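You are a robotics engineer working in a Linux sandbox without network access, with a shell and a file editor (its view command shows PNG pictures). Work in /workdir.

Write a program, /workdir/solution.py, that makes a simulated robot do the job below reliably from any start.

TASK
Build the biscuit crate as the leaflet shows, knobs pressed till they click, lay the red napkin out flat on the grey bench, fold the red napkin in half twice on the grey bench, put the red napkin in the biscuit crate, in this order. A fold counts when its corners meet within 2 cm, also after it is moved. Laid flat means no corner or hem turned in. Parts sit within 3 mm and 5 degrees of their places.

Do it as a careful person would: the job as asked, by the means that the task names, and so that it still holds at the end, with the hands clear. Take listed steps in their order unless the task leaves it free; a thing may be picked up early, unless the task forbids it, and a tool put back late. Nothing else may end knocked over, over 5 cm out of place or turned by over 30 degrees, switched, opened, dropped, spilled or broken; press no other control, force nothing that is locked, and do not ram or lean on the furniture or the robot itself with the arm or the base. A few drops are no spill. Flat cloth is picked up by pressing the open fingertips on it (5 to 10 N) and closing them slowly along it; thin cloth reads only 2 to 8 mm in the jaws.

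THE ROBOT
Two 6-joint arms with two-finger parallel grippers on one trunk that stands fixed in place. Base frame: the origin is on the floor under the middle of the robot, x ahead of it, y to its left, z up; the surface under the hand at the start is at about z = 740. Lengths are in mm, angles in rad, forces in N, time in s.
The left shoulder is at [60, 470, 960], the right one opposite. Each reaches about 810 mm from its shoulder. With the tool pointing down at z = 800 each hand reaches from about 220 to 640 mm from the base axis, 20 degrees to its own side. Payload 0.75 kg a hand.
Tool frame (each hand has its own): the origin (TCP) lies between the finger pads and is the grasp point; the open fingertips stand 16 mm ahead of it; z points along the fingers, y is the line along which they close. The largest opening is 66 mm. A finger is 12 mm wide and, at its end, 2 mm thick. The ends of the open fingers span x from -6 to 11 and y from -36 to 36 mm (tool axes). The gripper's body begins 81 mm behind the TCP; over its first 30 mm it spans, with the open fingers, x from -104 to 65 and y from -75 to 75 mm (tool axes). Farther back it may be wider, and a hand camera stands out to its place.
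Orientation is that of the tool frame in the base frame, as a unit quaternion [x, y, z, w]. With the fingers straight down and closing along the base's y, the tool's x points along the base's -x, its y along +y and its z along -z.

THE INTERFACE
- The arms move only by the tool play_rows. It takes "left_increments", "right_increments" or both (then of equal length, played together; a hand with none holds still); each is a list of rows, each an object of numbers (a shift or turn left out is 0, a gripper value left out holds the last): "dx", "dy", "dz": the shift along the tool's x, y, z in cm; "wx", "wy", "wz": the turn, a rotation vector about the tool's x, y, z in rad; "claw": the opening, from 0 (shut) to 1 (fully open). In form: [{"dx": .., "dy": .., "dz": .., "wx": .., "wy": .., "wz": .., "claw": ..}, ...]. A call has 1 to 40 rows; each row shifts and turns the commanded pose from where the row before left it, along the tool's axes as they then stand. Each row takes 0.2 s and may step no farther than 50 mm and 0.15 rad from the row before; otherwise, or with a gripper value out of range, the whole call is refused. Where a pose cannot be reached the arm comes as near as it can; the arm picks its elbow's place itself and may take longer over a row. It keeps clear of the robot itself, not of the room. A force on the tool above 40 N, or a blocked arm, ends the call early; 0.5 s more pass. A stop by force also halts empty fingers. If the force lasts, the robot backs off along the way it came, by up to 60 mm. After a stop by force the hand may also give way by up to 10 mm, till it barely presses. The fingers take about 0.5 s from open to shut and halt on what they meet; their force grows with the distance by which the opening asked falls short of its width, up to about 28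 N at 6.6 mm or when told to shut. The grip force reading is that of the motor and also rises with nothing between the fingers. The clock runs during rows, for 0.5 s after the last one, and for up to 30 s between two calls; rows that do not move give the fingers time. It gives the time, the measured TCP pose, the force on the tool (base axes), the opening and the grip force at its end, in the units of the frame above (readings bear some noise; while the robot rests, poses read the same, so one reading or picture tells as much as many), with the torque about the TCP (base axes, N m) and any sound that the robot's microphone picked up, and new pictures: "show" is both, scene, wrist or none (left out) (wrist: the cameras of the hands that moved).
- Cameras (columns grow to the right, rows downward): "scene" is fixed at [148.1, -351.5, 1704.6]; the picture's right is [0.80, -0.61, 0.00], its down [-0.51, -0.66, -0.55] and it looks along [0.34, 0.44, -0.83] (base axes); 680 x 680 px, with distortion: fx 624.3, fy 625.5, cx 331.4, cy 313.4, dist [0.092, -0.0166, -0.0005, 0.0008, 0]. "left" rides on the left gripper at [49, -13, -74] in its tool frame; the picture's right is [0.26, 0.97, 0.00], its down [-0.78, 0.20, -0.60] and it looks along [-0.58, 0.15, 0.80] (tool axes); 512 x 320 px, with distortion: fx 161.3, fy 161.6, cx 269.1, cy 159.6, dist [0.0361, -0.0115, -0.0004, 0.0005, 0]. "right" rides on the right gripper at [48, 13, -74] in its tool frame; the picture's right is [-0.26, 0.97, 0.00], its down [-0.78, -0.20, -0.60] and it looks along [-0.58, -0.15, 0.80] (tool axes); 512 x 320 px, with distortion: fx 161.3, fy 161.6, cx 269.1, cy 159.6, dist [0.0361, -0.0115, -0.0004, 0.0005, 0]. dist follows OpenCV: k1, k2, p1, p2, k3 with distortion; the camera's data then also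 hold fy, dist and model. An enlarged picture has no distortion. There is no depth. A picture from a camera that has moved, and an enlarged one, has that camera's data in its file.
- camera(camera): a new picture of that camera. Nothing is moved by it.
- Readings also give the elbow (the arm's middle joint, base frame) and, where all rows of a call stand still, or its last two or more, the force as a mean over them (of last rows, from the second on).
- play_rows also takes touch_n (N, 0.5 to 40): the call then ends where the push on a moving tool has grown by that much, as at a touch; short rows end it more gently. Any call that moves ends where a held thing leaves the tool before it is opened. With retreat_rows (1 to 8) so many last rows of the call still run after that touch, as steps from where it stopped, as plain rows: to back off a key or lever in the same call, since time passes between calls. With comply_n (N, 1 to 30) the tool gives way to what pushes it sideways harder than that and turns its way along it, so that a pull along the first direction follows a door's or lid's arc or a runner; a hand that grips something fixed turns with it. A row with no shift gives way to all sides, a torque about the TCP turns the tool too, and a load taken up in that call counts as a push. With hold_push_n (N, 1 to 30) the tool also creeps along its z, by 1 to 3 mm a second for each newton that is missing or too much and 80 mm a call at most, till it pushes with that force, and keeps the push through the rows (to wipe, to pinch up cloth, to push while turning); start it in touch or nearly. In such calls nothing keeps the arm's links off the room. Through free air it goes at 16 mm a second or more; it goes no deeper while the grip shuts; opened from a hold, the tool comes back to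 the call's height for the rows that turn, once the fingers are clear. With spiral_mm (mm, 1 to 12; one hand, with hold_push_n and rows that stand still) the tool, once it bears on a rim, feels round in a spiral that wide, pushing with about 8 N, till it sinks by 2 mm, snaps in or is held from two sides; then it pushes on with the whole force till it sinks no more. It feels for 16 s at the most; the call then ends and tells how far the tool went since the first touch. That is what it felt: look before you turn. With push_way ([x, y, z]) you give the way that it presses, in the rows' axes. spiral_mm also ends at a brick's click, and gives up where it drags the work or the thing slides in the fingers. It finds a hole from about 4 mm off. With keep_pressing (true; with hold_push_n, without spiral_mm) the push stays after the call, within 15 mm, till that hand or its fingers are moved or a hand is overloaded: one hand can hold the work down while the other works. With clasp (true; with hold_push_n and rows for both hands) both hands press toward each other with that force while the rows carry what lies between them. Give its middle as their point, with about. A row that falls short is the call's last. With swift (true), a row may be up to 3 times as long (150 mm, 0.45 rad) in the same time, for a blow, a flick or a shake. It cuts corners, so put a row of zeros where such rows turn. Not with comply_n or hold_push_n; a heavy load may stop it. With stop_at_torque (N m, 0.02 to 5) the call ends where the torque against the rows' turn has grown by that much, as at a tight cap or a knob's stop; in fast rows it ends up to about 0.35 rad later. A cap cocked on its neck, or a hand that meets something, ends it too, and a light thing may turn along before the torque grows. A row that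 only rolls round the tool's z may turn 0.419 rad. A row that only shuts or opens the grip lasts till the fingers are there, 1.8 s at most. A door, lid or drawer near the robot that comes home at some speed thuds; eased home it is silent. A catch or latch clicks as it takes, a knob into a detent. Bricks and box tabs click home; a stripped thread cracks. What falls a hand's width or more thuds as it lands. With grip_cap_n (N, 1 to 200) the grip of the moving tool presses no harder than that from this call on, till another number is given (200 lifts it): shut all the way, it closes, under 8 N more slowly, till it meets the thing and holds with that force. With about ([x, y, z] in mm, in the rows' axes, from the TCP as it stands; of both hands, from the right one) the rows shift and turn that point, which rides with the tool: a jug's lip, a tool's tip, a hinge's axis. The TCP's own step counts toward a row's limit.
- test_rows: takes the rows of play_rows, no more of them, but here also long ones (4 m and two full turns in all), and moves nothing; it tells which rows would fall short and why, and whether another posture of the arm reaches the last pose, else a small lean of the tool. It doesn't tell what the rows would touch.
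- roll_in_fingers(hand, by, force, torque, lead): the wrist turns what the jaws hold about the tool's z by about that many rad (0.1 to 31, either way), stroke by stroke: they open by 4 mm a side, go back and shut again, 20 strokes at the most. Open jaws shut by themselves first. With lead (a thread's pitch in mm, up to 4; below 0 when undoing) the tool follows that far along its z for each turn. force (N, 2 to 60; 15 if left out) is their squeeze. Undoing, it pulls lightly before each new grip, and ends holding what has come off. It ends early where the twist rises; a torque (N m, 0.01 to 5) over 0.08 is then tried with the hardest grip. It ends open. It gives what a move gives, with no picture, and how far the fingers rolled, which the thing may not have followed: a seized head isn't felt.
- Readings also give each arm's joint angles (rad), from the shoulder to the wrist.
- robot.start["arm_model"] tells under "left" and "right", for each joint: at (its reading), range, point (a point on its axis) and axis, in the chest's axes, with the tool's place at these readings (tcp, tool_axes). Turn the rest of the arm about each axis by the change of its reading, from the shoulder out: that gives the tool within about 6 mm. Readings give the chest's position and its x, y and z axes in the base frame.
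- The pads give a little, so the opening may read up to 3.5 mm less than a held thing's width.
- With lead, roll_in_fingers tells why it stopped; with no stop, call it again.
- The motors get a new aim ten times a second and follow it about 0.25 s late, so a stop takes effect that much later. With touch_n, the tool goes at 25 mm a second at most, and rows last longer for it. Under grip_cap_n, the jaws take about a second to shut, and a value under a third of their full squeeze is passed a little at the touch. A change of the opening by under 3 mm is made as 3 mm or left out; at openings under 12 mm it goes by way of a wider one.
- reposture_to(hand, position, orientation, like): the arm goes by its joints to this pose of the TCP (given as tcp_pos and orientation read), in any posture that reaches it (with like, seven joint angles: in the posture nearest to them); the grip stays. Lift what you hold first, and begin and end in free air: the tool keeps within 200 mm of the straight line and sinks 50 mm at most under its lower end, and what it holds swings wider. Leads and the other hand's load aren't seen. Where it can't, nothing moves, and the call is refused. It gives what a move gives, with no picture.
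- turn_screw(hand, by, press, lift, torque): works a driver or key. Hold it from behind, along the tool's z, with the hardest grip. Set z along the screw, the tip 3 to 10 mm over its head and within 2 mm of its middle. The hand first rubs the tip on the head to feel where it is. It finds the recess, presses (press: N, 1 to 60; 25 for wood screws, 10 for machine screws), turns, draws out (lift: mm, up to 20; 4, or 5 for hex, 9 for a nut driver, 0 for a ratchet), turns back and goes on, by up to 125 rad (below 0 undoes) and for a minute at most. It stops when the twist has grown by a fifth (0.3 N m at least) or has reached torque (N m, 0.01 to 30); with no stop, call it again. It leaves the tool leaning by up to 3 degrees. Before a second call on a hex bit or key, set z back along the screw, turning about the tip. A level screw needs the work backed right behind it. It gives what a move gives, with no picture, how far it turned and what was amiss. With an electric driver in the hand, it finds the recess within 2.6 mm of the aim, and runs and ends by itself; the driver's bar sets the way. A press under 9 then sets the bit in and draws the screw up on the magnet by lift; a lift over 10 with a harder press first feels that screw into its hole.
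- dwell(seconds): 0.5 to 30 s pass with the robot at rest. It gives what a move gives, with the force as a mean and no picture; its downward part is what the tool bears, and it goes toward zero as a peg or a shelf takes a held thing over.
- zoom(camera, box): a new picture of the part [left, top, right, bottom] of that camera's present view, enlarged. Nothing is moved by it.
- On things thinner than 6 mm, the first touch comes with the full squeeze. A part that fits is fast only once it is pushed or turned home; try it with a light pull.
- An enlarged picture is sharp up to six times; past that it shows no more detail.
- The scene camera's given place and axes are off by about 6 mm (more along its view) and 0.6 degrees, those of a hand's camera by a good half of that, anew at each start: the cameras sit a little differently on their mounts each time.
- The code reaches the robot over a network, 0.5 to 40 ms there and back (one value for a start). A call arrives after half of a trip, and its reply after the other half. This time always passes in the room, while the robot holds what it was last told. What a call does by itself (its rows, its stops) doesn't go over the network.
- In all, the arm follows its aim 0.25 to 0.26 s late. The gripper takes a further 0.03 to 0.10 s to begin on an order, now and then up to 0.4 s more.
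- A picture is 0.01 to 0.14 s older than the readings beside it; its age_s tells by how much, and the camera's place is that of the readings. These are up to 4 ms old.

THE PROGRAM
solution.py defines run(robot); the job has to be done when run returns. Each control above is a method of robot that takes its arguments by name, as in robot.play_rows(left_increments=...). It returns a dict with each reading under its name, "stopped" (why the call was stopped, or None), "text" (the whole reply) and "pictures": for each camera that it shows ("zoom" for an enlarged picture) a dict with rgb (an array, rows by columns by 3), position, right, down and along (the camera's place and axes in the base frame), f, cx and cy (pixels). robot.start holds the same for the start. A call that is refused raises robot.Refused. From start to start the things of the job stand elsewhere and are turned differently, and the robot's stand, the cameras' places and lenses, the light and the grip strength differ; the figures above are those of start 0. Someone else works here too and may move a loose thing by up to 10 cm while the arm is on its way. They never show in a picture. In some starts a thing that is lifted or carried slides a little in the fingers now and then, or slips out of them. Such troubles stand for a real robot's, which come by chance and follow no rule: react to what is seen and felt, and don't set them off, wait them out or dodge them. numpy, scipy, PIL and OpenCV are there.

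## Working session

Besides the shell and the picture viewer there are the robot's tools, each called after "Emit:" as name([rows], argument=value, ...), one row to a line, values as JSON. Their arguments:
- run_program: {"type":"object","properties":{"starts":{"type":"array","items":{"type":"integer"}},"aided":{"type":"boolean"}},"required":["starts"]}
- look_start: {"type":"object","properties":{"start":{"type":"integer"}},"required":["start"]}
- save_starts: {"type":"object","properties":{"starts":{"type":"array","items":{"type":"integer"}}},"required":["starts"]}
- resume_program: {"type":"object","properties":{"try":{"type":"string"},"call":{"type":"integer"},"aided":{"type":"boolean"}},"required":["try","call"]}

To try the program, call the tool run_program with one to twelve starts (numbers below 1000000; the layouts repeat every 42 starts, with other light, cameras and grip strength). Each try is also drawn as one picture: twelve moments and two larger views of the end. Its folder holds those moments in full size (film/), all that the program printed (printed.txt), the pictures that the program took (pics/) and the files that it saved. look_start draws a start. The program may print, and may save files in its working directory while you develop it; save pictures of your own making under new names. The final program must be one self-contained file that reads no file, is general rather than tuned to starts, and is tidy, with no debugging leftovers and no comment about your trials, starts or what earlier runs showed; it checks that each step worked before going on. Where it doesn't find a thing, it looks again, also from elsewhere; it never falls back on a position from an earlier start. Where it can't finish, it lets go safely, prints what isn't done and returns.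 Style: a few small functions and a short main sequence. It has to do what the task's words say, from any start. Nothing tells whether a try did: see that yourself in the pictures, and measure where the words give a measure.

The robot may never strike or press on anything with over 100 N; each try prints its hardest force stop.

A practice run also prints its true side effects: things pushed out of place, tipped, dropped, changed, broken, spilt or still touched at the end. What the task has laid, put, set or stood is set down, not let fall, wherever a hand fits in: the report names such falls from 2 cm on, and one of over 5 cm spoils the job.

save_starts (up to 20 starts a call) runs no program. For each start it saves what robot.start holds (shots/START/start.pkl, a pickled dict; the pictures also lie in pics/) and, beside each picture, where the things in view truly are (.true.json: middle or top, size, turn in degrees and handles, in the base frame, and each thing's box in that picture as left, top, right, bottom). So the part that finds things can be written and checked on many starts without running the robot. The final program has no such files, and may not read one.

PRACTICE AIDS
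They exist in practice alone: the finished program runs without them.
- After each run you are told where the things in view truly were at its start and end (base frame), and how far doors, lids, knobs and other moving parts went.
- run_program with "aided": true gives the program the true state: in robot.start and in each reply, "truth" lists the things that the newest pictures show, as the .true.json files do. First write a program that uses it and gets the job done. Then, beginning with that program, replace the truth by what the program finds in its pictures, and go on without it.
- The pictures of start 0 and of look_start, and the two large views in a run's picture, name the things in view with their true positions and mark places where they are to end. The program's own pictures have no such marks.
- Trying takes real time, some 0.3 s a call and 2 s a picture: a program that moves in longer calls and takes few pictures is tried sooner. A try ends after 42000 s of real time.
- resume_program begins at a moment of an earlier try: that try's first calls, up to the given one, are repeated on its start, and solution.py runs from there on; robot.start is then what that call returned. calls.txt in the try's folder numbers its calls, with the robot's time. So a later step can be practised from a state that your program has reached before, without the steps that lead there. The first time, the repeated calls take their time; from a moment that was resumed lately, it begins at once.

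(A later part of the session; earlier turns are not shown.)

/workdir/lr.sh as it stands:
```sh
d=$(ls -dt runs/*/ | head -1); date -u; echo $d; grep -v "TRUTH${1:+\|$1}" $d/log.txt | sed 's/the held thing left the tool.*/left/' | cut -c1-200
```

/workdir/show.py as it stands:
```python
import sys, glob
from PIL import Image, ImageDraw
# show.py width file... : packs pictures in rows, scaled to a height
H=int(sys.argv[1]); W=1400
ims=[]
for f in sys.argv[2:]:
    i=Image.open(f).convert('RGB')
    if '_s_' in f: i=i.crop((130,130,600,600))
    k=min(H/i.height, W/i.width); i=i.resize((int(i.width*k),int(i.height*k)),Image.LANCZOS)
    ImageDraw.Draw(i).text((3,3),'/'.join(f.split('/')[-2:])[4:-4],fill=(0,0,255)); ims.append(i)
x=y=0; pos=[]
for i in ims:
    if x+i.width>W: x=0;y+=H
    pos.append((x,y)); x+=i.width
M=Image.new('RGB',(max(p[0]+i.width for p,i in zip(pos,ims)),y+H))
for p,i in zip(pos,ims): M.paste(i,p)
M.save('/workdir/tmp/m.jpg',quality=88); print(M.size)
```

Emit:
resume_program(try="101_start13", call=743, aided=true)

```text
start 13: the program ran to its end; ended at 1139 s after 105 calls; force stops 0; side effects: none; picture: runs/117_start13/film.png
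truly, at the start (base frame, mm): crate base middle [464.0, 87.0, 779.0], turned -101.0 degrees; green fir side middle [499.0, 437.0, 773.0], turned 0.0 degrees; red star side middle [499.0, 402.0, 773.0], turned 0.0 degrees; cream arched side middle [499.0, 367.0, 784.0], turned 0.0 degrees; green fir side middle [500.0, 332.0, 773.0], turned 0.0 degrees; handle rail middle [499.0, 518.0, 781.0], turned 0.0 degrees; handle rail middle [499.0, 475.0, 781.0], turned 0.0 degrees; red corner knob middle [296.0, 506.0, 751.0], turned -63.0 degrees; red corner knob middle [282.0, 429.0, 751.0], turned -5.0 degrees; red corner knob middle [377.0, 285.0, 751.0], turned -68.0 degrees; red corner knob middle [286.0, 331.0, 751.0], turned 159.0 degrees; red napkin middle [483.0, -229.0, 757.0], its own corners [[441.0, -255.0, 740.0], [388.0, -229.0, 757.0], [434.0, -199.0, 771.0], [572.0, -304.0, 741.0]], 25% lying open; grey bench top [645.0, 30.0, 740.0], turned 90.0 degrees; biscuit crate top [464.0, 87.0, 749.0], turned -101.0 degrees; crate parts board middle [474.0, 422.0, 750.0], turned -90.0 degrees
truly, at the end (base frame, mm): crate base middle [370.0, -406.0, 779.0], turned -93.0 degrees; green fir side middle [364.0, -521.0, 775.0], turned 177.0 degrees; red star side middle [255.0, -401.0, 775.0], turned -93.0 degrees; cream arched side middle [485.0, -410.0, 786.0], turned 87.0 degrees; green fir side middle [375.0, -291.0, 775.0], turned -3.0 degrees; handle rail middle [364.0, -521.0, 821.0], turned 177.0 degrees; handle rail middle [375.0, -291.0, 822.0], turned -3.0 degrees; red corner knob middle [249.0, -515.0, 823.0], turned 47.0 degrees; red corner knob middle [490.0, -296.0, 823.0], turned 63.0 degrees; red corner knob middle [479.0, -526.0, 823.0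], turned -50.0 degrees; red corner knob middle [260.0, -286.0, 823.0], turned 121.0 degrees; red napkin middle [358.0, -439.0, 767.0], its own corners [[430.0, -391.0, 751.0], [405.0, -374.0, 751.0], [430.0, -359.0, 751.0], [404.0, -427.0, 751.0]], 19% lying open; grey bench top [645.0, 30.0, 740.0], turned 90.0 degrees; biscuit crate top [370.0, -406.0, 749.0], turned -93.0 degrees
FAILED the napkin does not lie folded in the crate
```

```bash
cd /workdir && ./lr.sh; d=$(ls -dt runs/*/ | head -1); python3 show.py 215 $(ls $d/[pv]0*.jpg | sort -t/ -k4.2)
```

```text
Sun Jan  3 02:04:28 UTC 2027
runs/117_start13/
   0 #0 PARAMS {'from': '101_start13/once725.pkl', 'call': 743, 'do': 'd_f2.py', 'oracle': 30, 'm': 3}
 980 #748    NAP laid2 [[619, -71, 742], [290, -78, 754], [283, -84, 741], [617, -69, 741]] 0.50 757.00
 980 #748       gaps laid2 [329, 336, 3, 16, 327, 334]
 980 #748 NEAT 2 [ 5.5  7.4 11.2 15.2] squares 33 regular 32 [ 4.6  4.8  5.1  5.1  5.9 11.8]
 980 #748   plan left 1.00 [284.8  66.8 743.5  -0.3  -0.   92.5] -1
 980 #748   plan right 0.59 [292.9 -49.9 743.5   0.3   0.  -87.5] 1
 986 #753   edges (array([276.8,  66.4, 741. ]), 2.4877092899788957) (array([285. , -50.3, 741. ]), 2.4877092899788957) [276.3  66.4 741. ] [286.5 -50.2 741. ]
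 986 #753   plan left 1.00 [284.3  66.7 743.5  -0.3  -0.   92.5] -1
 986 #753   plan right 0.59 [294.4 -49.8 743.5   0.3   0.  -87.5] 1
1001 #760   straddle [0.8 0.7 0.1 1.4] [ 2.   0.6 -0.1  1.5]
1003 #761    STOP play_rows stopped in row 8 (right hand): left
1005 #763     g l p [292.3  75.1 755.6] err [-9.  -0.6 -0.1] [ 0.1  0.7 -0.8] F [-4.2 -2.4 28.1] w 6.30
1005 #764     g r p [307.3 -57.1 756.7] err [-5.   0.2 -0.4] [-0.1  0.4  0.7] F [-2.5  4.2 22.9] w 6.60
1011 #765   clamp [(5.3, 18.5), (6.6, 15.5)]
1011 #765   JAM right 6.60
1019 #768    STOP play_rows stopped in row 5 (right hand): left
1020 #769   SCOOPED 30.00 [5.3, 6.9] [2.6, 2.6] [0.9, 0.1]
1020 #770     up l p [301.8  75.2 778.6] err [ 0.5 -0.5 -1.1] [-0.   0.   0.1] F [ 2.4 -4.5 -6.9] w 2.60
1020 #771     up r p [313.4 -60.  776.9] err [ 1.1 -2.6 -4.2] [-0.8  0.2 -0.1] F [-0.8 -2.1 -7.3] w 2.60
1028 #777    NAP laid2 [[611, -69, 742], [284, -78, 753], [285, -74, 741], [610, -67, 741]] 0.48 757.00
1028 #777       gaps laid2 [327, 326, 2, 13, 326, 325]
1028 #777 NEAT 2 [3.2 9.2 0.5 4.4] squares 32 regular 32 [3.  3.1 3.2 3.3 3.3 3.4]
1028 #777   plan left 0.98 [288.7  69.1 743.5  -0.3  -0.   92.4] -1
1028 #777   plan right 0.59 [295.3 -45.4 743.5   0.3   0.  -87.6] 1
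1035 #782   edges (array([280.7,  68.7, 741. ]), 2.432788185005845) (array([287.3, -45.7, 741. ]), 2.432788185005845) [279.2  68.6 741. ] [286.8 -45.8 741. ]
1035 #782   plan left 0.99 [287.2  69.  743.5  -0.3  -0.   92.4] -1
1035 #782   plan right 0.59 [294.8 -45.4 743.5   0.3   0.  -87.6] 1
1049 #789   straddle [ 1.   0.4 -0.   1.1] [ 1.9  0.9 -0.1  1.7]
1052 #791     g l p [295.8  77.2 755.5] err [-8.8 -0.8 -0.4] [ 0.4  0.6 -0.4] F [-5.1 -0.1 29.2] w 9.20
1052 #792     g r p [303.5 -52.1 756.5] err [-8.6  0.9 -0.2] [-0.5  0.3  0.8] F [-6.  -0.5 29.8] w 8.90
1054 #793    STOP play_rows stopped in row 1 (left hand): left
1054 #793    jaws stopped 2.30 [3.0, 6.6]
1056 #795   clamp [(2.6, 1.3), (6.3, 10.8)]
1059 #796    STOP play_rows stopped in row 7 (right hand): left
1060 #797   SCOOPED 30.00 [2.6, 6.3] [2.6, 2.0] [0.8, 2.3]
1060 #798     up l p [304.3  77.4 777.8] err [-0.3 -0.6 -2.1] [ 0.3  0.4 -0.1] F [ 0.1 -0.8 -6.4] w 2.60
1060 #799     up r p [312.1 -55.  776.3] err [-0.1 -2.  -4.4] [-0.4  0.1  0.2] F [ 0.6  1.4 -6.9] w 2.00
1060 #800    NAP scooped [[605, -67, 742], [307, -69, 786], [274, -68, 754], [605, -65, 741]] 0.47 786.00
1060 #800       gaps scooped [301, 331, 2, 46, 301, 331]
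1064 #802    NAP apex [[605, -66, 742], [443, -70, 873], [393, 30, 780], [605, -65, 741]] 0.32 873.00
1064 #802       gaps apex [208, 236, 1, 145, 209, 236]
1064 #803     apex l p [444.3  87.3 865.5] err [-2.4  0.2 -4.7] [ 0.2  0.5 -0.2] F [-10.6   8.5  -0.7] w 2.60
1064 #804     apex r p [445.9 -52.8 865.2] err [-4.  -2.6 -5. ] [-0.6  0.4  0.1] F [-11.4  -9.5   0. ] w 2.00
1070 #806    NAP down [[608, -68, 742], [573, -67, 773], [532, -44, 769], [608, -65, 741]] 0.25 775.00
1070 #806       gaps down [47, 84, 3, 47, 47, 84]
1070 #807     down l p [577.   96.6 765.1] err [-0.4  1.  -7.3] [ 0.4  0.5 -0.1] F [-3.   1.2  3.5] w 2.60
1070 #808     down r p [578.7 -47.9 766.9] err [-1.5 -0.2 -4.8] [-0.5  0.2 -0. ] F [-10.3  -5.3   5.4] w 2.00
1073 #811    NAP out [[607, -69, 742], [614, -66, 741], [609, -59, 748], [608, -66, 741]] 0.25 760.00
1073 #811       gaps out [8, 12, 3, 11, 6, 10]
1073 #811 CHECKPOINT twice
1078 #815    NAP laid4 [[607, -69, 742], [614, -66, 741], [609, -59, 748], [608, -66, 741]] 0.25 760.00
1078 #815       gaps laid4 [8, 12, 3, 11, 6, 10]
1078 #815 NEAT 4 [-1.2 -0.1  7.8  9.8] squares 16 regular 16 [3.5 3.7 3.7 5.2 5.5 8.5]
1078 #815   plan right 4.19 [468.4 105.9 745.6   0.5  -0.5  41.1] -1
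1082 #818   edges (array([459.8, 115.7, 741. ]), -48.91403494192582) [464.1 110.8 741. ]
1082 #818   plan right 4.13 [472.7 101.  745.6   0.5  -0.5  41.1] -1
1095 #824   straddle [ 3.1  1.7 -0.   2. ]
1098 #826     g r p [470.8  87.9 758.5] err [-9.7  7.5  0.1] [0.1 0.2 1. ] F [-7.3 -6.8 21.4] w 6.60
1099 #827   clamp [(2.6, 29.9)]
1102 #828   SCOOPED 40 [2.6] [4.0] [1.0]
1102 #829     up r p [480.1  77.4 777.8] err [-0.4 -3.  -4.6] [-0.5  0.3 -0.1] F [ 9.1 18.7 -1.7] w 4.00
1102 #830    NAP scooped [[604, -61, 742], [610, -59, 741], [607, -55, 748], [604, -58, 741]] 0.24 789.00
1102 #830       gaps scooped [6, 9, 3, 9, 6, 8]
1108 #832    NAP hang [[550, 3, 846], [564, 4, 857], [566, -10, 861], [532, 10, 848]] 0.08 1077.00
1108 #832       gaps hang [18, 25, 19, 15, 34, 42]
1108 #833     hang r p [ 540.     5.2 1065.6] err [-0.8 -2.1 -5.7] [-0.6  0.4 -0. ] F [ 0.9  1.6 -5.3] w 2.60
1117 #836 crate 0 0.62 [ 0.2 -0.   0.2]
1121 #838    NAP hang [[439, -394, 786], [461, -372, 789], [472, -373, 795], [436, -422, 802]] 0.09 993.00
1121 #838       gaps hang [31, 40, 32, 13, 57, 61]
1130 #841    NAP laid [[430, -391, 751], [405, -376, 751], [431, -360, 751], [403, -427, 751]] 0.18 796.00
1130 #841       gaps laid [29, 31, 45, 31, 51, 73]
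1130 #842     laid r p [ 311.9 -451.9  780.9] err [5.  0.2 2.9] [-0.  -0.8  0.2] F [2.4 1.4 6.7] w 2.60
1139 #848    NAP in [[430, -391, 751], [405, -374, 751], [430, -359, 751], [404, -427, 751]] 0.19 797.00
1139 #848       gaps in [30, 32, 44, 29, 53, 73]
1139 #848 NEAT 4 [-17.9  -5.5  -0.7  15.8] squares 12 regular 11 [ 5.1  5.2  7.2  7.9  8.7 11.4]
1139 #848 FAILED the napkin does not lie folded in the crate
(1376, 1290)
```

View /workdir/tmp/m.jpg

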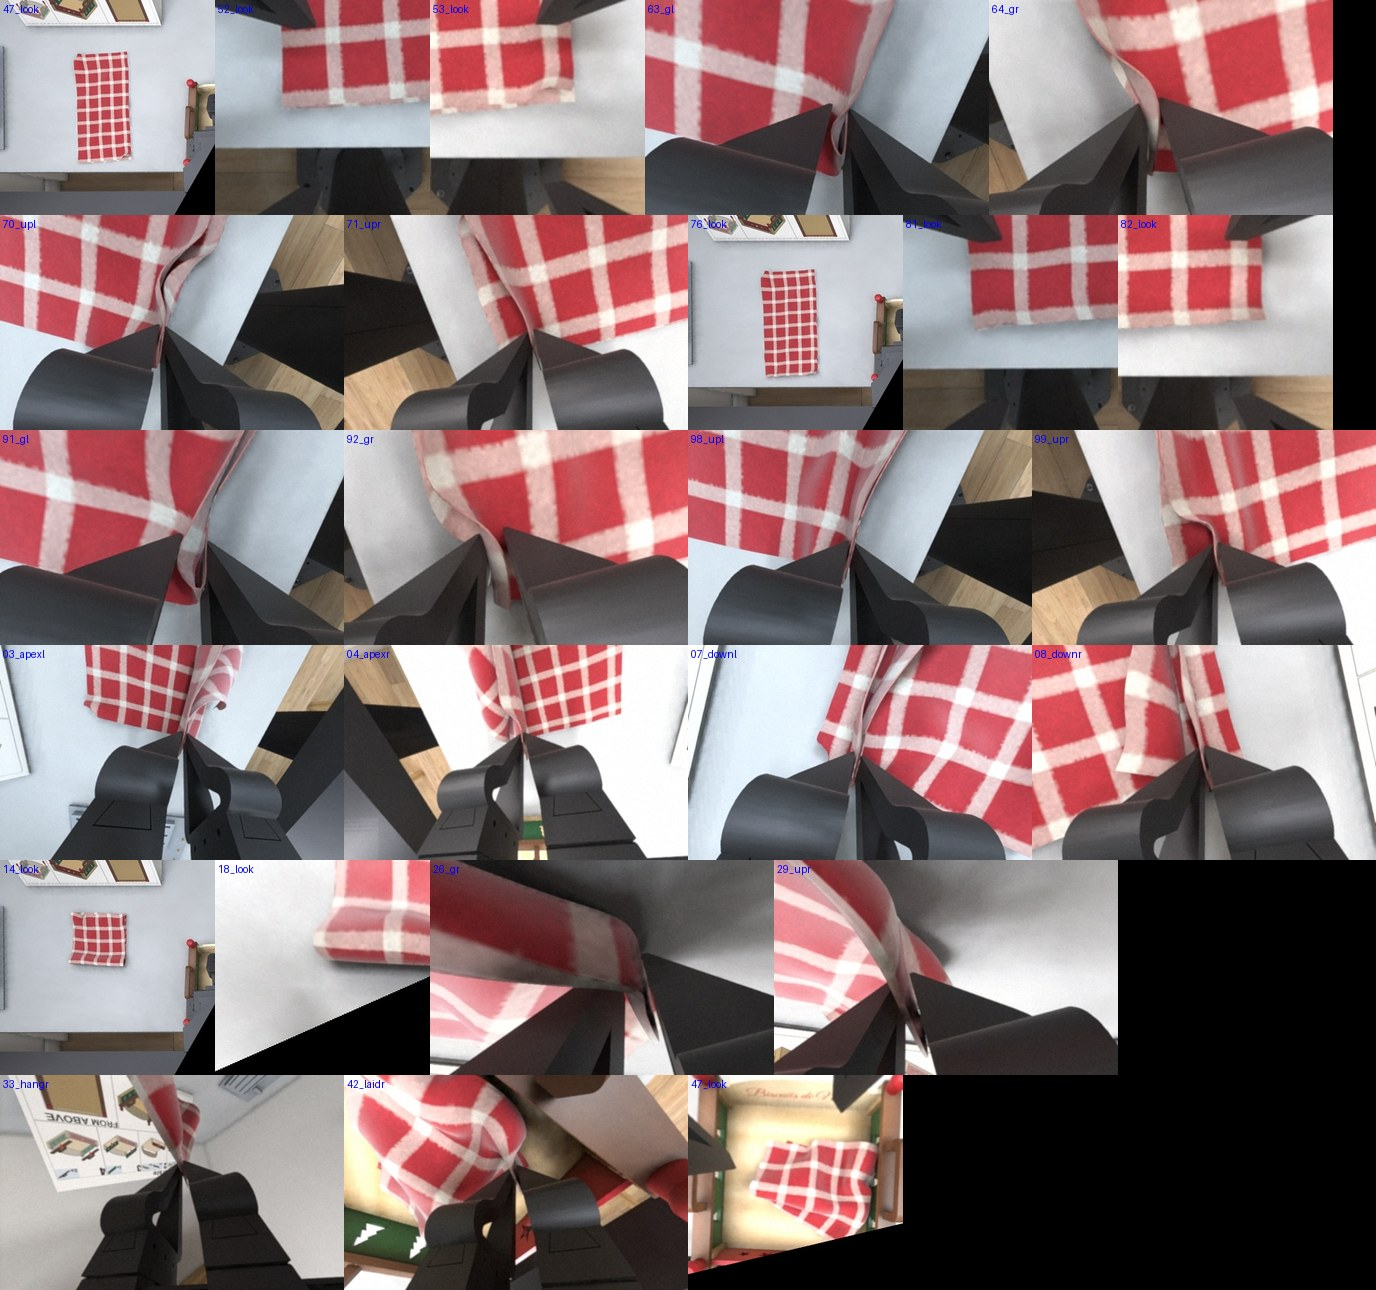

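```bash
cd /workdir; ls; wc -l lib/*.py; cat lib/o_fold.py
```

```text
exp
exp0.py
fake.py
last.sh
lastn.sh
lg.sh
lib
lib_v1
lib_v10
lib_v11
lib_v12
lib_v13
lib_v14
lib_v2
lib_v3
lib_v4
lib_v5
lib_v6
lib_v7
lib_v8
lib_v9
lk.py
load.py
lr.sh
mk.sh
mock.py
montage.py
pics
runs
shots
show.py
solution.py
start0
strip.py
sub.py
t1.py
t10.py
t11.py
t12.py
t13.py
t14.py
t15.py
t16.py
t17.py
t18.py
t19.py
t2.py
t20.py
t21.py
t22.py
t23.py
t24.py
t25.py
t26.py
t27.py
t28.py
t29.py
t3.py
t30.py
t31.py
t32.py
t33.py
t4.py
t5.py
t6.py
t7.py
t8.py
t9.py
tmp
    81 lib/a_geom.py
    38 lib/base0.py
    84 lib/c_eye.py
    65 lib/d_shape.py
   117 lib/dev.py
   178 lib/e_fit.py
    35 lib/f_parts.py
   278 lib/g_arm.py
   104 lib/h_cell.py
    30 lib/i_find.py
   266 lib/j_crate.py
   318 lib/k_knobs.py
   187 lib/l_napkin.py
   292 lib/m_hold.py
   207 lib/n_flat.py
   162 lib/o_fold.py
    81 lib/p_main.py
  2523 total


# ---------------------------------------------------------------- folding the napkin and putting it in

STRIP_AT = frame(MIDDLE - 15 * Y, turn(Z, 90))     # x points from the crease to the hems
CRATE_ASIDE = frame([378, -402, BENCH], turn(Z, -3))


def neat(look, layers):
    """Whether the napkin lies as one rectangle of the size that so many layers make, with the squares of its top layer in their rows."""
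    corners, places = look.box(), look.squares(0.42)
    excess = np.sort(np.linalg.norm(corners - np.roll(corners, 1, axis=0), axis=1)) - SIDE / np.array([2, 2, layers / 2, layers / 2])
    numbers, steps = grid_of(places)
    bends = places - numbers @ steps
    regular = len(np.unique(numbers[np.linalg.norm(bends - np.median(bends, axis=0), axis=1) < 9], axis=0))
    log('NEAT', layers, excess, 'squares', len(places), 'regular', regular, np.sort(np.linalg.norm(bends - np.median(bends, axis=0), axis=1))[-6:])
    if ORACLE[0] is not None: return ORACLE[0] #D
    return regular >= 64 / layers - 2 and np.all(excess > -12) and np.all(excess < [14, 16, 20, 26])


def laid_corners(cell, layers):
    """The corners of the napkin, which has to lie flat or neatly folded."""
    look = find_napkin(cell, (450, 0), 290)
    gaps(cell.robot, 'laid%d' % layers, layers)
    if not (neat(look, layers) if layers > 1 else lies_flat(look)):
        raise Failed("the napkin is not neatly folded")
    return look.box()


def pinch_middle(cell, corners):
    """Pinches up a ridge across the middle of the flat napkin, with a hand at each end of it. False if the hands get no hold."""
    ends, stances = np.array([corners[2:].mean(0), corners[:2].mean(0)]), {}
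    across = unit(ends[0] - ends[1])
    for arm, end in zip(cell.arms, ends):
        side = side_of(arm)
        _, stances[arm], arm.inner = footing(cell, arm, end - 20 * side * across, heading(across) - 90, 44, [side], -side * np.arange(0.1, 0.65, 0.1))
        if stances[arm] is None:
            raise Failed("the napkin is out of reach")
        swing_over(arm, posed(stances[arm]), HOVER)
    nip(stances, 44, 2)
    gaps(cell.robot, 'pinched')
    return got_hold(*stances)


def lay_double(cell):
    """Lifts the ridge till both halves hang side by side, and draws them down on to the bench toward the robot."""
    starts = {arm: stance_of(arm) for arm in cell.arms}
    span = np.linalg.norm(np.subtract(*starts.values())[:2])
    lean = lambda arm, k: tipped(side_of(arm) * Y, 0.1) + tipped(-X, 0.5 * k)
    route = lambda *stops: {arm: [holding(arm, [x, side_of(arm) * span / 2, BENCH + up], 0, lean(arm, k)) for x, up, k in stops] for arm in starts}
    glide({arm: [moved(start, 140 * Z)] for arm, start in starts.items()}, 12, 0)
    glide(route((560, 190, 0)), 14, 4)
    gaps(cell.robot, 'hung')
    glide(route((545, 150, 0), (490, 110, 0.3), (430, 55, 0.7), (385, 26, 1), (350, 17, 1)), 10, 2)
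    glide({arm: [moved(stance_of(arm), [-8, 0, 3])] for arm in cell.arms}, 3, 2, 24, grip_cap_n=200)
    glide({arm: [moved(stance_of(arm), [-22, 0, 18]), moved(stance_of(arm), [-22, 0, 90])] for arm in cell.arms}, 10)
    gaps(cell.robot, 'out')


def fold_once(cell):
    for _ in range(4):
        if pinch_middle(cell, laid_corners(cell, 1)):
            return lay_double(cell)
    raise Failed("the napkin is not folded")


def turn_strip(cell, corners):
    """Turns the once folded napkin on the bench till one of its ends is toward the robot and its crease is on the right."""
    sides = corners - np.roll(corners, 1, axis=0)
    start = frame(corners.mean(0), turn(Z, wrap(heading(max(sides, key=np.linalg.norm)) + 45, 180) + 45))
    poses = [nudged(start, k * gap(start, STRIP_AT)) @ np.diag([1, 1 + 0.02 * k, 1, 1]) for k in np.linspace(0, 1, 10)]
    slide({arm: [eased(arm, np.r_[apply(T, spot)[:2], BENCH + 3, tipped(side_of(arm) * Y, 0.28), yaw + heading(T[:, 0])]) for T in poses]
           for arm, spot, yaw in ((cell.left, (-30, 120, 0), -45), (cell.right, (0, -110, 0), -90))})


def turn_over(cell, corners):
    """Takes the near end of the once folded napkin with both hands, and lays it on the far end. False if the hands get no hold."""
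    inward, inset = heading(corners[1:3].mean(0) - corners.mean(0)), P.get('side', 26) * unit(corners[3] - corners[0])
    ends = {cell.left: corners[[3, 2]] - inset, cell.right: corners[:2] + inset}
    if not scoop(cell, {arm: (end[0], inward) for arm, end in ends.items()}, P.get('depth', DEPTH), 2, {arm: -side_of(arm) for arm in ends},
                 {arm: -side_of(arm) * np.arange(0.3, 0.65, 0.1) for arm in ends}) or not got_hold(*ends):
        return False
    gaps(cell.robot, 'scooped')
    route = lambda *stops: {arm: [holding(arm, far + along * level(inward) + up * Z, inward, tipped(side_of(arm) * Y, 0.3)) for along, up in stops]
                            for arm, (_, far) in ends.items()}
    glide(route((-290, 50), (-235, 95), (-165, 115)), 10)
    gaps(cell.robot, 'apex')
    peek(ends, 'apex', 90)
    glide(route((-100, 80), (-50, 35), (-P.get('short', 30), 20)), 10, 2)
    gaps(cell.robot, 'down')
    peek(ends, 'down')
    roll_out(cell.arms, inward, 24, 32)
    gaps(cell.robot, 'out')
    return True


def fold_again(cell):
    for _ in range(5):
        corners = laid_corners(cell, 2)
        if not (in_place(corners) and np.linalg.norm(corners[3] - corners[0]) < 0.7 * SIDE):
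            turn_strip(cell, corners)
        elif turn_over(cell, corners):
            return
    raise Failed("the napkin is not folded twice")


def take_folded(cell):
    """Lifts the folded napkin by the corner where its creases meet, so that its four loose corners hang together."""
    arm = cell.right
    for _ in range(4):
        corners = laid_corners(cell, 4)
        closed = corners[P.get('m', 0)]
        inward = heading(corners.mean(0) - closed)
        if scoop(cell, {arm: (closed, inward)}, P.get('mdepth', 40), 4) and got_hold(arm):
            gaps(cell.robot, 'scooped')
            now = stance_of(arm)[:3]
            return glide({arm: [holding(arm, now + along * level(inward) + up * Z, inward) for along, up in ((20, 55), (90, 170), (90, 290))]}, 12)
    raise Failed("the folded napkin is not taken up")


def put_in(cell):
    """Lays the hanging napkin down from one corner of the crate toward the opposite one."""
    arm = cell.right

    def route(*stops):
        diagonal = cell.base.T @ frame(FLOOR * Z, turn(Z, 45))
        return {arm: [holding(arm, apply(diagonal, [along, 0, up]), heading(diagonal[:, 0])) for along, up in stops]}

    take_folded(cell)
    gaps(cell.robot, 'hang')
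    peek([arm], 'hang', 130)
    glide(route((70, 320)))
    watch_from(cell, 100)
    find_crate(cell)
    glide(route((70, 320), (100, 220)), 10, 3)
    gaps(cell.robot, 'hang', cam='left')
    glide(route((97, 190), (45, 150), (-15, 95), (-65, 42), (-88, 14)), 8, 2)
    gaps(cell.robot, 'laid', cam='left')
    peek([arm], 'laid', 90)
    roll_out([arm], heading(cell.base.T[:, 0]) - 135, 4, 22, 180)
    look = look_in_crate(cell)
    gaps(cell.robot, 'in', 4, 'right')
    if not neat(look, 4):
        raise Failed("the napkin does not lie folded in the crate")


def look_in_crate(cell):
    return look_over(cell, cell.right, cell.base.T[:3, 3], 150, FLOOR + 3)


def take_out(cell):
    """Sees to it that the napkin is not in the crate."""
    for _ in range(6):
        back_off([cell.right], 180)
        look = look_in_crate(cell)
        inside = look.points[np.abs(apply(inv(cell.base.T), look.points)[:, :2]).max(1) < 110]
        if len(inside) * DOT ** 2 < 0.03 * SIDE ** 2:
            return
        spot = 0.6 * cell.base.T[:3, 3] + 0.4 * cell.chance.choice(inside)
        if pluck(cell, cell.right, spot, FLOOR + 2) and got_hold(cell.right):
            trail(cell.right, (320, 150), (500, -150))
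            let_go(cell.right)
```

```bash
cd /workdir; cat lib/m_hold.py; cat lib/p_main.py
```

```text
# ---------------------------------------------------------------- holding the napkin
# A stance is a tool pose as six numbers that can be blended: the place of the fingertips,
# the hand's lean (a level rotation vector) and its turn about the upright (degrees).

TIPS = frame([3.75, 0, TIP])             # the middle of the fingers' ends, in the tool's frame
HOVER = BENCH + 115
BRINK = 256.0                            # fingertips are set down beyond this, clear of the bench's edge
LEANS = np.arange(-0.72, 0.73, 0.08)
DEPTH = 30.0                             # how much of a single hem a hand takes
GRIPS = {1: 2.0, 2: 2.3, 4: 3.0}         # the opening that holds so many layers without creasing them


def side_of(arm):
    return 1 if arm.side == "left" else -1


def tipped(toward, angle):
    """The lean that takes the hand's body toward a level direction."""
    return angle * np.cross(Z, toward)[:2]


def posed(stance):
    return frame(stance[:3], rotation([*stance[3:5], 0]) @ pointing_down(stance[5])) @ inv(TIPS)


def within_roll(arm, point, yaw, limit=180):
    """The turn about the upright as the wrist has to reach it, with the hand at a point."""
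    waist = heading(point - arm.shoulder)
    return waist + np.clip(wrap(yaw - waist), -limit, limit)


def stance_of(arm):
    axes, point = arm.goal[:3, :3], (arm.goal @ TIPS)[:3, 3]
    lean = unit(np.cross(-Z, axes[:, 2])) * np.arccos(np.clip(-axes[2, 2], -1, 1))
    return np.r_[point, lean[:2], within_roll(arm, point, heading(-rotation(-lean) @ axes[:, 0]))]


def moved(stance, by):
    return stance + np.r_[by, 0, 0, 0]


def eased(arm, stance):
    """The stance with the hand leaning back toward its shoulder as far as the arm needs."""
    def effort(tilt):
        q = arm.posture(posed(stance + tilt * back))
        return np.inf if q is None else strain(q) + 3 * tilt ** 2
    back = np.r_[0, 0, 0, np.cross(level(heading(stance[:3] - arm.shoulder)), Z)]
    return stance + min(np.arange(0, 1.4, 0.06), key=effort) * back


def holding(arm, point, inward, lean=(0, 0)):
    """A stance with the fingertips at a point and the inner finger toward a heading."""
    return eased(arm, np.r_[point, lean, within_roll(arm, np.array(point), inward - 90 * arm.inner, 160)])


def at_height(arm, height):
    now = stance_of(arm)
    return eased(arm, moved(now, (BENCH + height - now[2]) * Z))


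def unblocked(arms):
    """After a stop: cloth that shifts in the fingers is no reason to break off, but anything else is."""
    arm = next(iter(arms))
    if "left the tool" not in arm.stopped:
        raise Failed("a hand has met something")
    return arm


def glide(routes, step=14.0, rest=1, width=None, **options):
    """Takes one or both hands through their stances, in step with each other."""
    paths = {arm: [stance_of(arm)] for arm in routes}
    for stops in zip(*routes.values()):
        changes = [np.abs(stop - path[-1]) for stop, path in zip(stops, paths.values())]
        count = 1 + int(max(max(np.linalg.norm(d[:3]) / step, np.hypot(*d[3:5]) / 0.08, d[5] / 6) for d in changes))
        for stop, path in zip(stops, paths.values()):
            path += list(np.linspace(path[-1], stop, count + 1)[1:])
    paths = {arm: [posed(s) for s in path[1:] + path[-1:] * rest] for arm, path in paths.items()}
    while not play(paths, width, **options):
        arm = unblocked(paths)
        done = np.argmin([np.linalg.norm(gap(arm.pose, T)[:3]) for T in paths[arm]])
        paths = {arm: path[done:] for arm, path in paths.items()}


def bear(arms, force):
    """Has the fingertips, which rest on something, press on it with this force."""
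    aims = {}
    for arm in arms:
        start, arm.goal = arm.aim, shifted(arm.goal, (arm.pose[2, 3] - arm.goal[2, 3]) * Z)
        arm.aims([arm.goal], False)
        step = gap(start, arm.leaning(-force * Z))
        aims[arm] = [nudged(start, k * step) for k in (0, 0.25, 0.5, 0.75, 1, 1)]
    send({arm: [arm.goal] for arm in arms}, aims)


def come_near(stances, width):
    glide({arm: [moved(stance, 12 * Z)] for arm, stance in stances.items()}, width=width)
    for arm in stances:
        arm.settle()


def touch(stances):
    """Sets the fingertips down afresh, wherever they stand."""
    glide({arm: [moved(stance_of(arm), max(stance[2] + 7 - stance_of(arm)[2], 0) * Z), moved(stance, 7 * Z), moved(stance, -5 * Z)]
           for arm, stance in stances.items()}, 3, 2)


def lift_off(arms, height, **options):
    for arm in arms:
        arm.trim = np.zeros(6)
    glide({arm: [moved(stance_of(arm), k ** 1.6 * height * Z) for k in np.linspace(0.2, 1, 6)] for arm in arms}, rest=0, **options)


def back_off(arms, height=100):
    glide({arm: [at_height(arm, max(height, stance_of(arm)[2] - BENCH))] for arm in arms}, 20, 0)


def footing(cell, arm, spot, inward, opening, inners=(1, -1), leans=LEANS, floor=0.0):
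    """The easiest way to set both fingertips on the bench round a spot, in line with a heading:
    its cost, the stance, and which finger is ahead."""
    hand, ways = hand_points(opening), [(np.inf, None, 0)]
    for inner, lean in itertools.product(inners, leans if spot[0] - abs(level(inward)[0]) * opening / 2 > BRINK else ()):
        stance = np.r_[spot[:2], BENCH + floor + 2 + 5 * abs(lean), lean * level(inward)[:2], within_roll(arm, spot, inward - 90 * inner)]
        cost = 4 * lean ** 2 + column(arm, posed(stance), HOVER)[0]
        clear = all(between_hands(shifted(posed(stance), up * Z), cell.other(arm).goal) > 8 for up in (0, 55, 115))
        if cost < ways[-1][0] and clear and cell.room_over(apply(posed(stance), hand[hand[:, 2] < -5])) > 8:
            ways.append((cost, stance, inner))
    return ways[-1]


def tilted(arm, stance, slope):
    """The stance with the inner fingertip raised and the outer one lowered."""
    return stance + np.r_[0, 0, 0, tipped(-arm.inner * level(stance[5] + 90), slope), 0]


def tip_height(arm, finger):
    """How high the inner (1) or the outer (-1) fingertip is."""
    return apply(arm.pose @ TIPS, finger * arm.inner * (arm.width / 2 + 1) * Y)[2]


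def straddle(stances, opening, layers):
    """Presses the outer fingertip of each hand on the bench and the inner one on the cloth, having felt how high each is.
    Gives how much higher the inner one is set."""
    come_near(stances, opening)
    touch({arm: tilted(arm, stance, (3 + 0.7 * layers) / opening) for arm, stance in stances.items()})
    bench = {arm: tip_height(arm, -1) for arm in stances}
    stances = {arm: moved(stance, (bench[arm] - BENCH) * Z) for arm, stance in stances.items()}
    touch({arm: tilted(arm, stance, (0.7 * layers - 2.5) / opening) for arm, stance in stances.items()})
    rises = {arm: np.clip(tip_height(arm, 1) - bench[arm] + (0.7 if layers == 1 else -0.25), 0, 7) for arm in stances}
    touch({arm: tilted(arm, stance, rises[arm] / opening) for arm, stance in stances.items()})
    bear(stances, 6 if layers == 1 else P.get('pin', 14))
    log('  straddle', *[np.array([bench[a] - BENCH, rises[a] - 0.7, tip_height(a, -1) - bench[a], tip_height(a, 1) - bench[a]]) for a in stances])
    return rises


def set_jaws(arms, width, only=None):
    """Works the fingers, or only those of some hands, while the hands stay as they are.
    Cloth that shifts in the fingers may stop this and end the hands' push, which is then given again."""
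    goals, aims = {arm: [arm.goal] for arm in arms}, {arm: arm.aim for arm in arms}
    hold = lambda rows, jaws: send(goals, {arm: [arm.aim] + [aims[arm]] * rows for arm in arms}, width, jaws, grip_cap_n=200)
    jaws = list(only or arms)
    for _ in range(3):
        if not jaws or hold(1, jaws):
            return
        log('   jaws stopped', width, [arm.width for arm in arms])
        hold(2, [])
        jaws = [arm for arm in jaws if abs(arm.width - max(width, 2)) > 3]


def gather(rises, opening, layers):
    """Nearly shuts each hand with both fingertips kept down, while it drifts toward the inner one."""
    starts = {arm: (tilted(arm, stance_of(arm), -rise / opening), arm.trim) for arm, rise in rises.items()}
    drift, narrowest, last = (0.25, 0.55 * opening, 14) if layers == 1 else (0.5, 10, P.get('last', 7))
    pose = lambda arm, w: posed(moved(tilted(arm, starts[arm][0], rises[arm] / max(w, narrowest)),
                                      (opening - w) * drift * arm.inner * level(starts[arm][0][5] + 90)))
    for _ in range(4):
        widths = np.r_[np.arange(max(arm.width for arm in rises) - 4, last + 2, -4), last]
        for arm in rises:
            arm.trim = starts[arm][1]
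        if play({arm: [pose(arm, w) for w in widths] for arm in rises}, widths, False, grip_cap_n=200) or "force" in arm.stopped:
            return


def clamp(arms, width):
    """Shuts the hands on the cloth. A fold that stands across the jaws is let loose once, so that it tips over."""
    set_jaws(arms, width)
    log('  clamp', [(arm.width, arm.squeeze) for arm in arms])
    for arm in arms:
        if arm.width > max(width, 2) + 4:
            log('  JAM', arm.side, arm.width)
            set_jaws(arms, min(arm.width + 5, OPENING), [arm])
            set_jaws(arms, width, [arm])


def nip(stances, opening, layers):
    """Presses the open fingertips on the cloth and shuts them slowly, so that a ridge rises between them."""
    come_near(stances, opening)
    touch(stances)
    bear(stances, 6)
    for width in np.arange(opening - 4, 12, -4):
        set_jaws(stances, width)
    clamp(stances, GRIPS[layers])
    w = [arm.width for arm in stances] #D
    lift_off(stances, 30, grip_cap_n=2 + 3 * layers)
    log('  PINCHED', w, [arm.width for arm in stances], [arm.squeeze for arm in stances])


def scoop(cell, hems, depth=DEPTH, layers=1, inners=None, leans=None):
    """Takes the napkin by a place on its edge for each hand (given with the heading into the cloth): one finger pins it,
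    the other slides in over the bench and pushes the edge up against the first. False if an edge is not there."""
    opening = min(depth + 16, OPENING)

    def plan(arm, point, inners):
        inward = hems[arm][1]
        spot = point + (depth + 1 - opening / 2) * level(inward)
        cost, stance, arm.inner = footing(cell, arm, spot, inward, opening, inners, leans[arm] if leans else LEANS)
        log('  plan', arm.side, cost, stance, arm.inner)
        return stance

    stances = {arm: plan(arm, hems[arm][0], [inners[arm]] if inners else (1, -1)) for arm in hems}
    if any(stance is None for stance in stances.values()):
        return False
    for arm, stance in stances.items():
        swing_over(arm, posed(stance), HOVER)
    glide({arm: [moved(stance, 55 * Z)] for arm, stance in stances.items()}, 20, 2, OPENING)
    edges = {arm: look_with(cell, arm, hem[0], 60).edge(*hem) for arm, hem in hems.items()}
    log('  edges', *hems.values(), *edges.values())
    stances = {arm: None if edge is None else plan(arm, edge, [arm.inner]) for arm, edge in edges.items()}
    if any(stance is None for stance in stances.values()):
        back_off(hems)
        return False
    gather(straddle(stances, opening, layers), opening, layers); peek(hems, 'g', 28)
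    clamp(hems, GRIPS[layers])
    w = [arm.width for arm in hems] #D
    lift_off(hems, 24, grip_cap_n=2 + 3 * layers)
    log('  SCOOPED', depth, w, [arm.width for arm in hems], [arm.squeeze for arm in hems])
    peek(hems, 'up')
    return True


def pluck(cell, arm, spot, floor=0.0):
    """Pinches the napkin up from above. False if the hand cannot get there."""
    ways = (footing(cell, arm, spot, inward, 34, floor=floor) for inward in cell.chance.uniform(0, 180, 4))
    _, stance, arm.inner = min(ways, key=lambda way: way[0])
    if stance is None:
        return False
    swing_over(arm, posed(stance), HOVER + 10 * floor)
    nip({arm: stance}, 34, 1)
    return True


def got_hold(*arms):
    """Whether each of the hands feels cloth between its fingers. If not, they let go."""
    if all(arm.squeeze > 0.25 for arm in arms):
        return True
    let_go(*arms)
    return False


def let_go(*arms):
    """Opens the hands just over the bench, so that what they hold springs out flat."""
    if any(stance_of(arm)[2] > BENCH + 45 for arm in arms):
        glide({arm: [at_height(arm, 28)] for arm in arms}, 10)
    any(play({arm: [arm.goal] * 3 for arm in arms}, 60, grip_cap_n=200) for _ in range(2))
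    back_off(arms)


def roll_out(arms, ahead, far, opening=50.0, clear=100):
    """Opens the hands low over the bench while the rear finger goes on toward a heading and tips the held hem over."""
    shares, paths = np.array([0.1, 0.25, 0.45, 0.7, 1, 1]), {}
    widths = 5 + (opening - 5) * np.minimum(1.5 * shares, 1)
    for arm in arms:
        front = arm.goal[:3, 1] * (arm.goal[:3, 1] @ level(ahead)) * [1, 1, 0]
        paths[arm] = [posed(eased(arm, moved(stance_of(arm), k * (far * level(ahead) + 6 * Z) + w / 2 * front))) for k, w in zip(shares, widths)]
    while not play(paths, widths, grip_cap_n=200):
        unblocked(arms)
        paths, widths = {arm: path[-3:] for arm, path in paths.items()}, widths[-3:]
    back_off(arms, clear)


def slide(routes):
    """Sets the shut fingertips of one or both hands on the napkin, and draws it along through their stances."""
    for arm, route in routes.items():
        swing_over(arm, posed(route[0]), HOVER)
    firsts = {arm: route[0] for arm, route in routes.items()}
    come_near(firsts, 0)
    touch(firsts)
    bear(routes, 1.5)
    glide({arm: [moved(stance, (stance_of(arm)[2] - route[0][2]) * Z) for stance in route[1:]] for arm, route in routes.items()}, 7)
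    lift_off(routes, 40)
    back_off(routes)


# ---------------------------------------------------------------- the job

def free_hands(cell):
    """Sets down whatever the hands hold, and takes them clear."""
    room_over = relief(cell.things)
    for arm in cell.arms:
        for elsewhere in (False, True):
            with contextlib.suppress(Failed, cell.robot.Refused):
                if 1 < arm.width < 27 and arm.squeeze > 0.25:
                    if elsewhere:
                        arm.swing(frame([400, 330 * side_of(arm), CARRY + 25], pointing_down()))
                    spare = room_over(apply(arm.goal, hand_points(arm.width))) - 26
                    glide({arm: [at_height(arm, stance_of(arm)[2] - BENCH - max(spare, 0))]}, 10)
                break
        with contextlib.suppress(Failed, cell.robot.Refused):
            any(arm.play([arm.goal] * 3, max(arm.width, 36), grip_cap_n=200) for _ in range(2))
            back_off([arm], 170)
    for arm in cell.arms:
        with contextlib.suppress(Failed, cell.robot.Refused):
            park(arm)


def persist(cell, step, tries, undo=None):
    """Does a step. After a failure it frees the hands, undoes what is in the way, and begins the step anew."""
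    for attempt in range(tries):
        try:
            if attempt and undo:
                undo(cell)
            return step(cell)
        except (Failed, cell.robot.Refused) as reason:
            log('RETRY', step.__name__, reason)
            if attempt == tries - 1 or not cell.has_time():
                raise
            free_hands(cell)


def build_crate(cell):
    parts = survey(cell)
    for arm in cell.arms:
        calibrate(cell, arm, cell.base)
        park(arm)
    persist(cell, put_aside, 3)
    move_crate(cell, cell.left, CRATE_AT, 9)
    build_walls(cell, parts)
    checkpoint(cell, 'walls')
    if persist(cell, fit_knobs, 3):
        print("Not done: a knob is on its peg but was not heard to click.")


def make_room(cell):
    """Moves the crate from between the hands to the right."""
    put_aside(cell)
    move_crate(cell, cell.right, CRATE_ASIDE, 13)


def stow_napkin(cell):
    lay_flat(cell)
    checkpoint(cell, 'flat')
    fold_once(cell)
    checkpoint(cell, 'once')
    fold_again(cell)
    checkpoint(cell, 'twice')
    put_in(cell)


def run(robot):
    robot = Spy(robot) #D
    cell = Cell(robot)
    try:
        build_crate(cell)
        checkpoint(cell, 'built')
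        persist(cell, make_room, 3)
        checkpoint(cell, 'room')
        persist(cell, stow_napkin, 30, take_out)
        log('DONE')
    except (Failed, robot.Refused) as reason:
        print(f"Not done: {reason}.")
        log('FAILED', reason)
    free_hands(cell)
```

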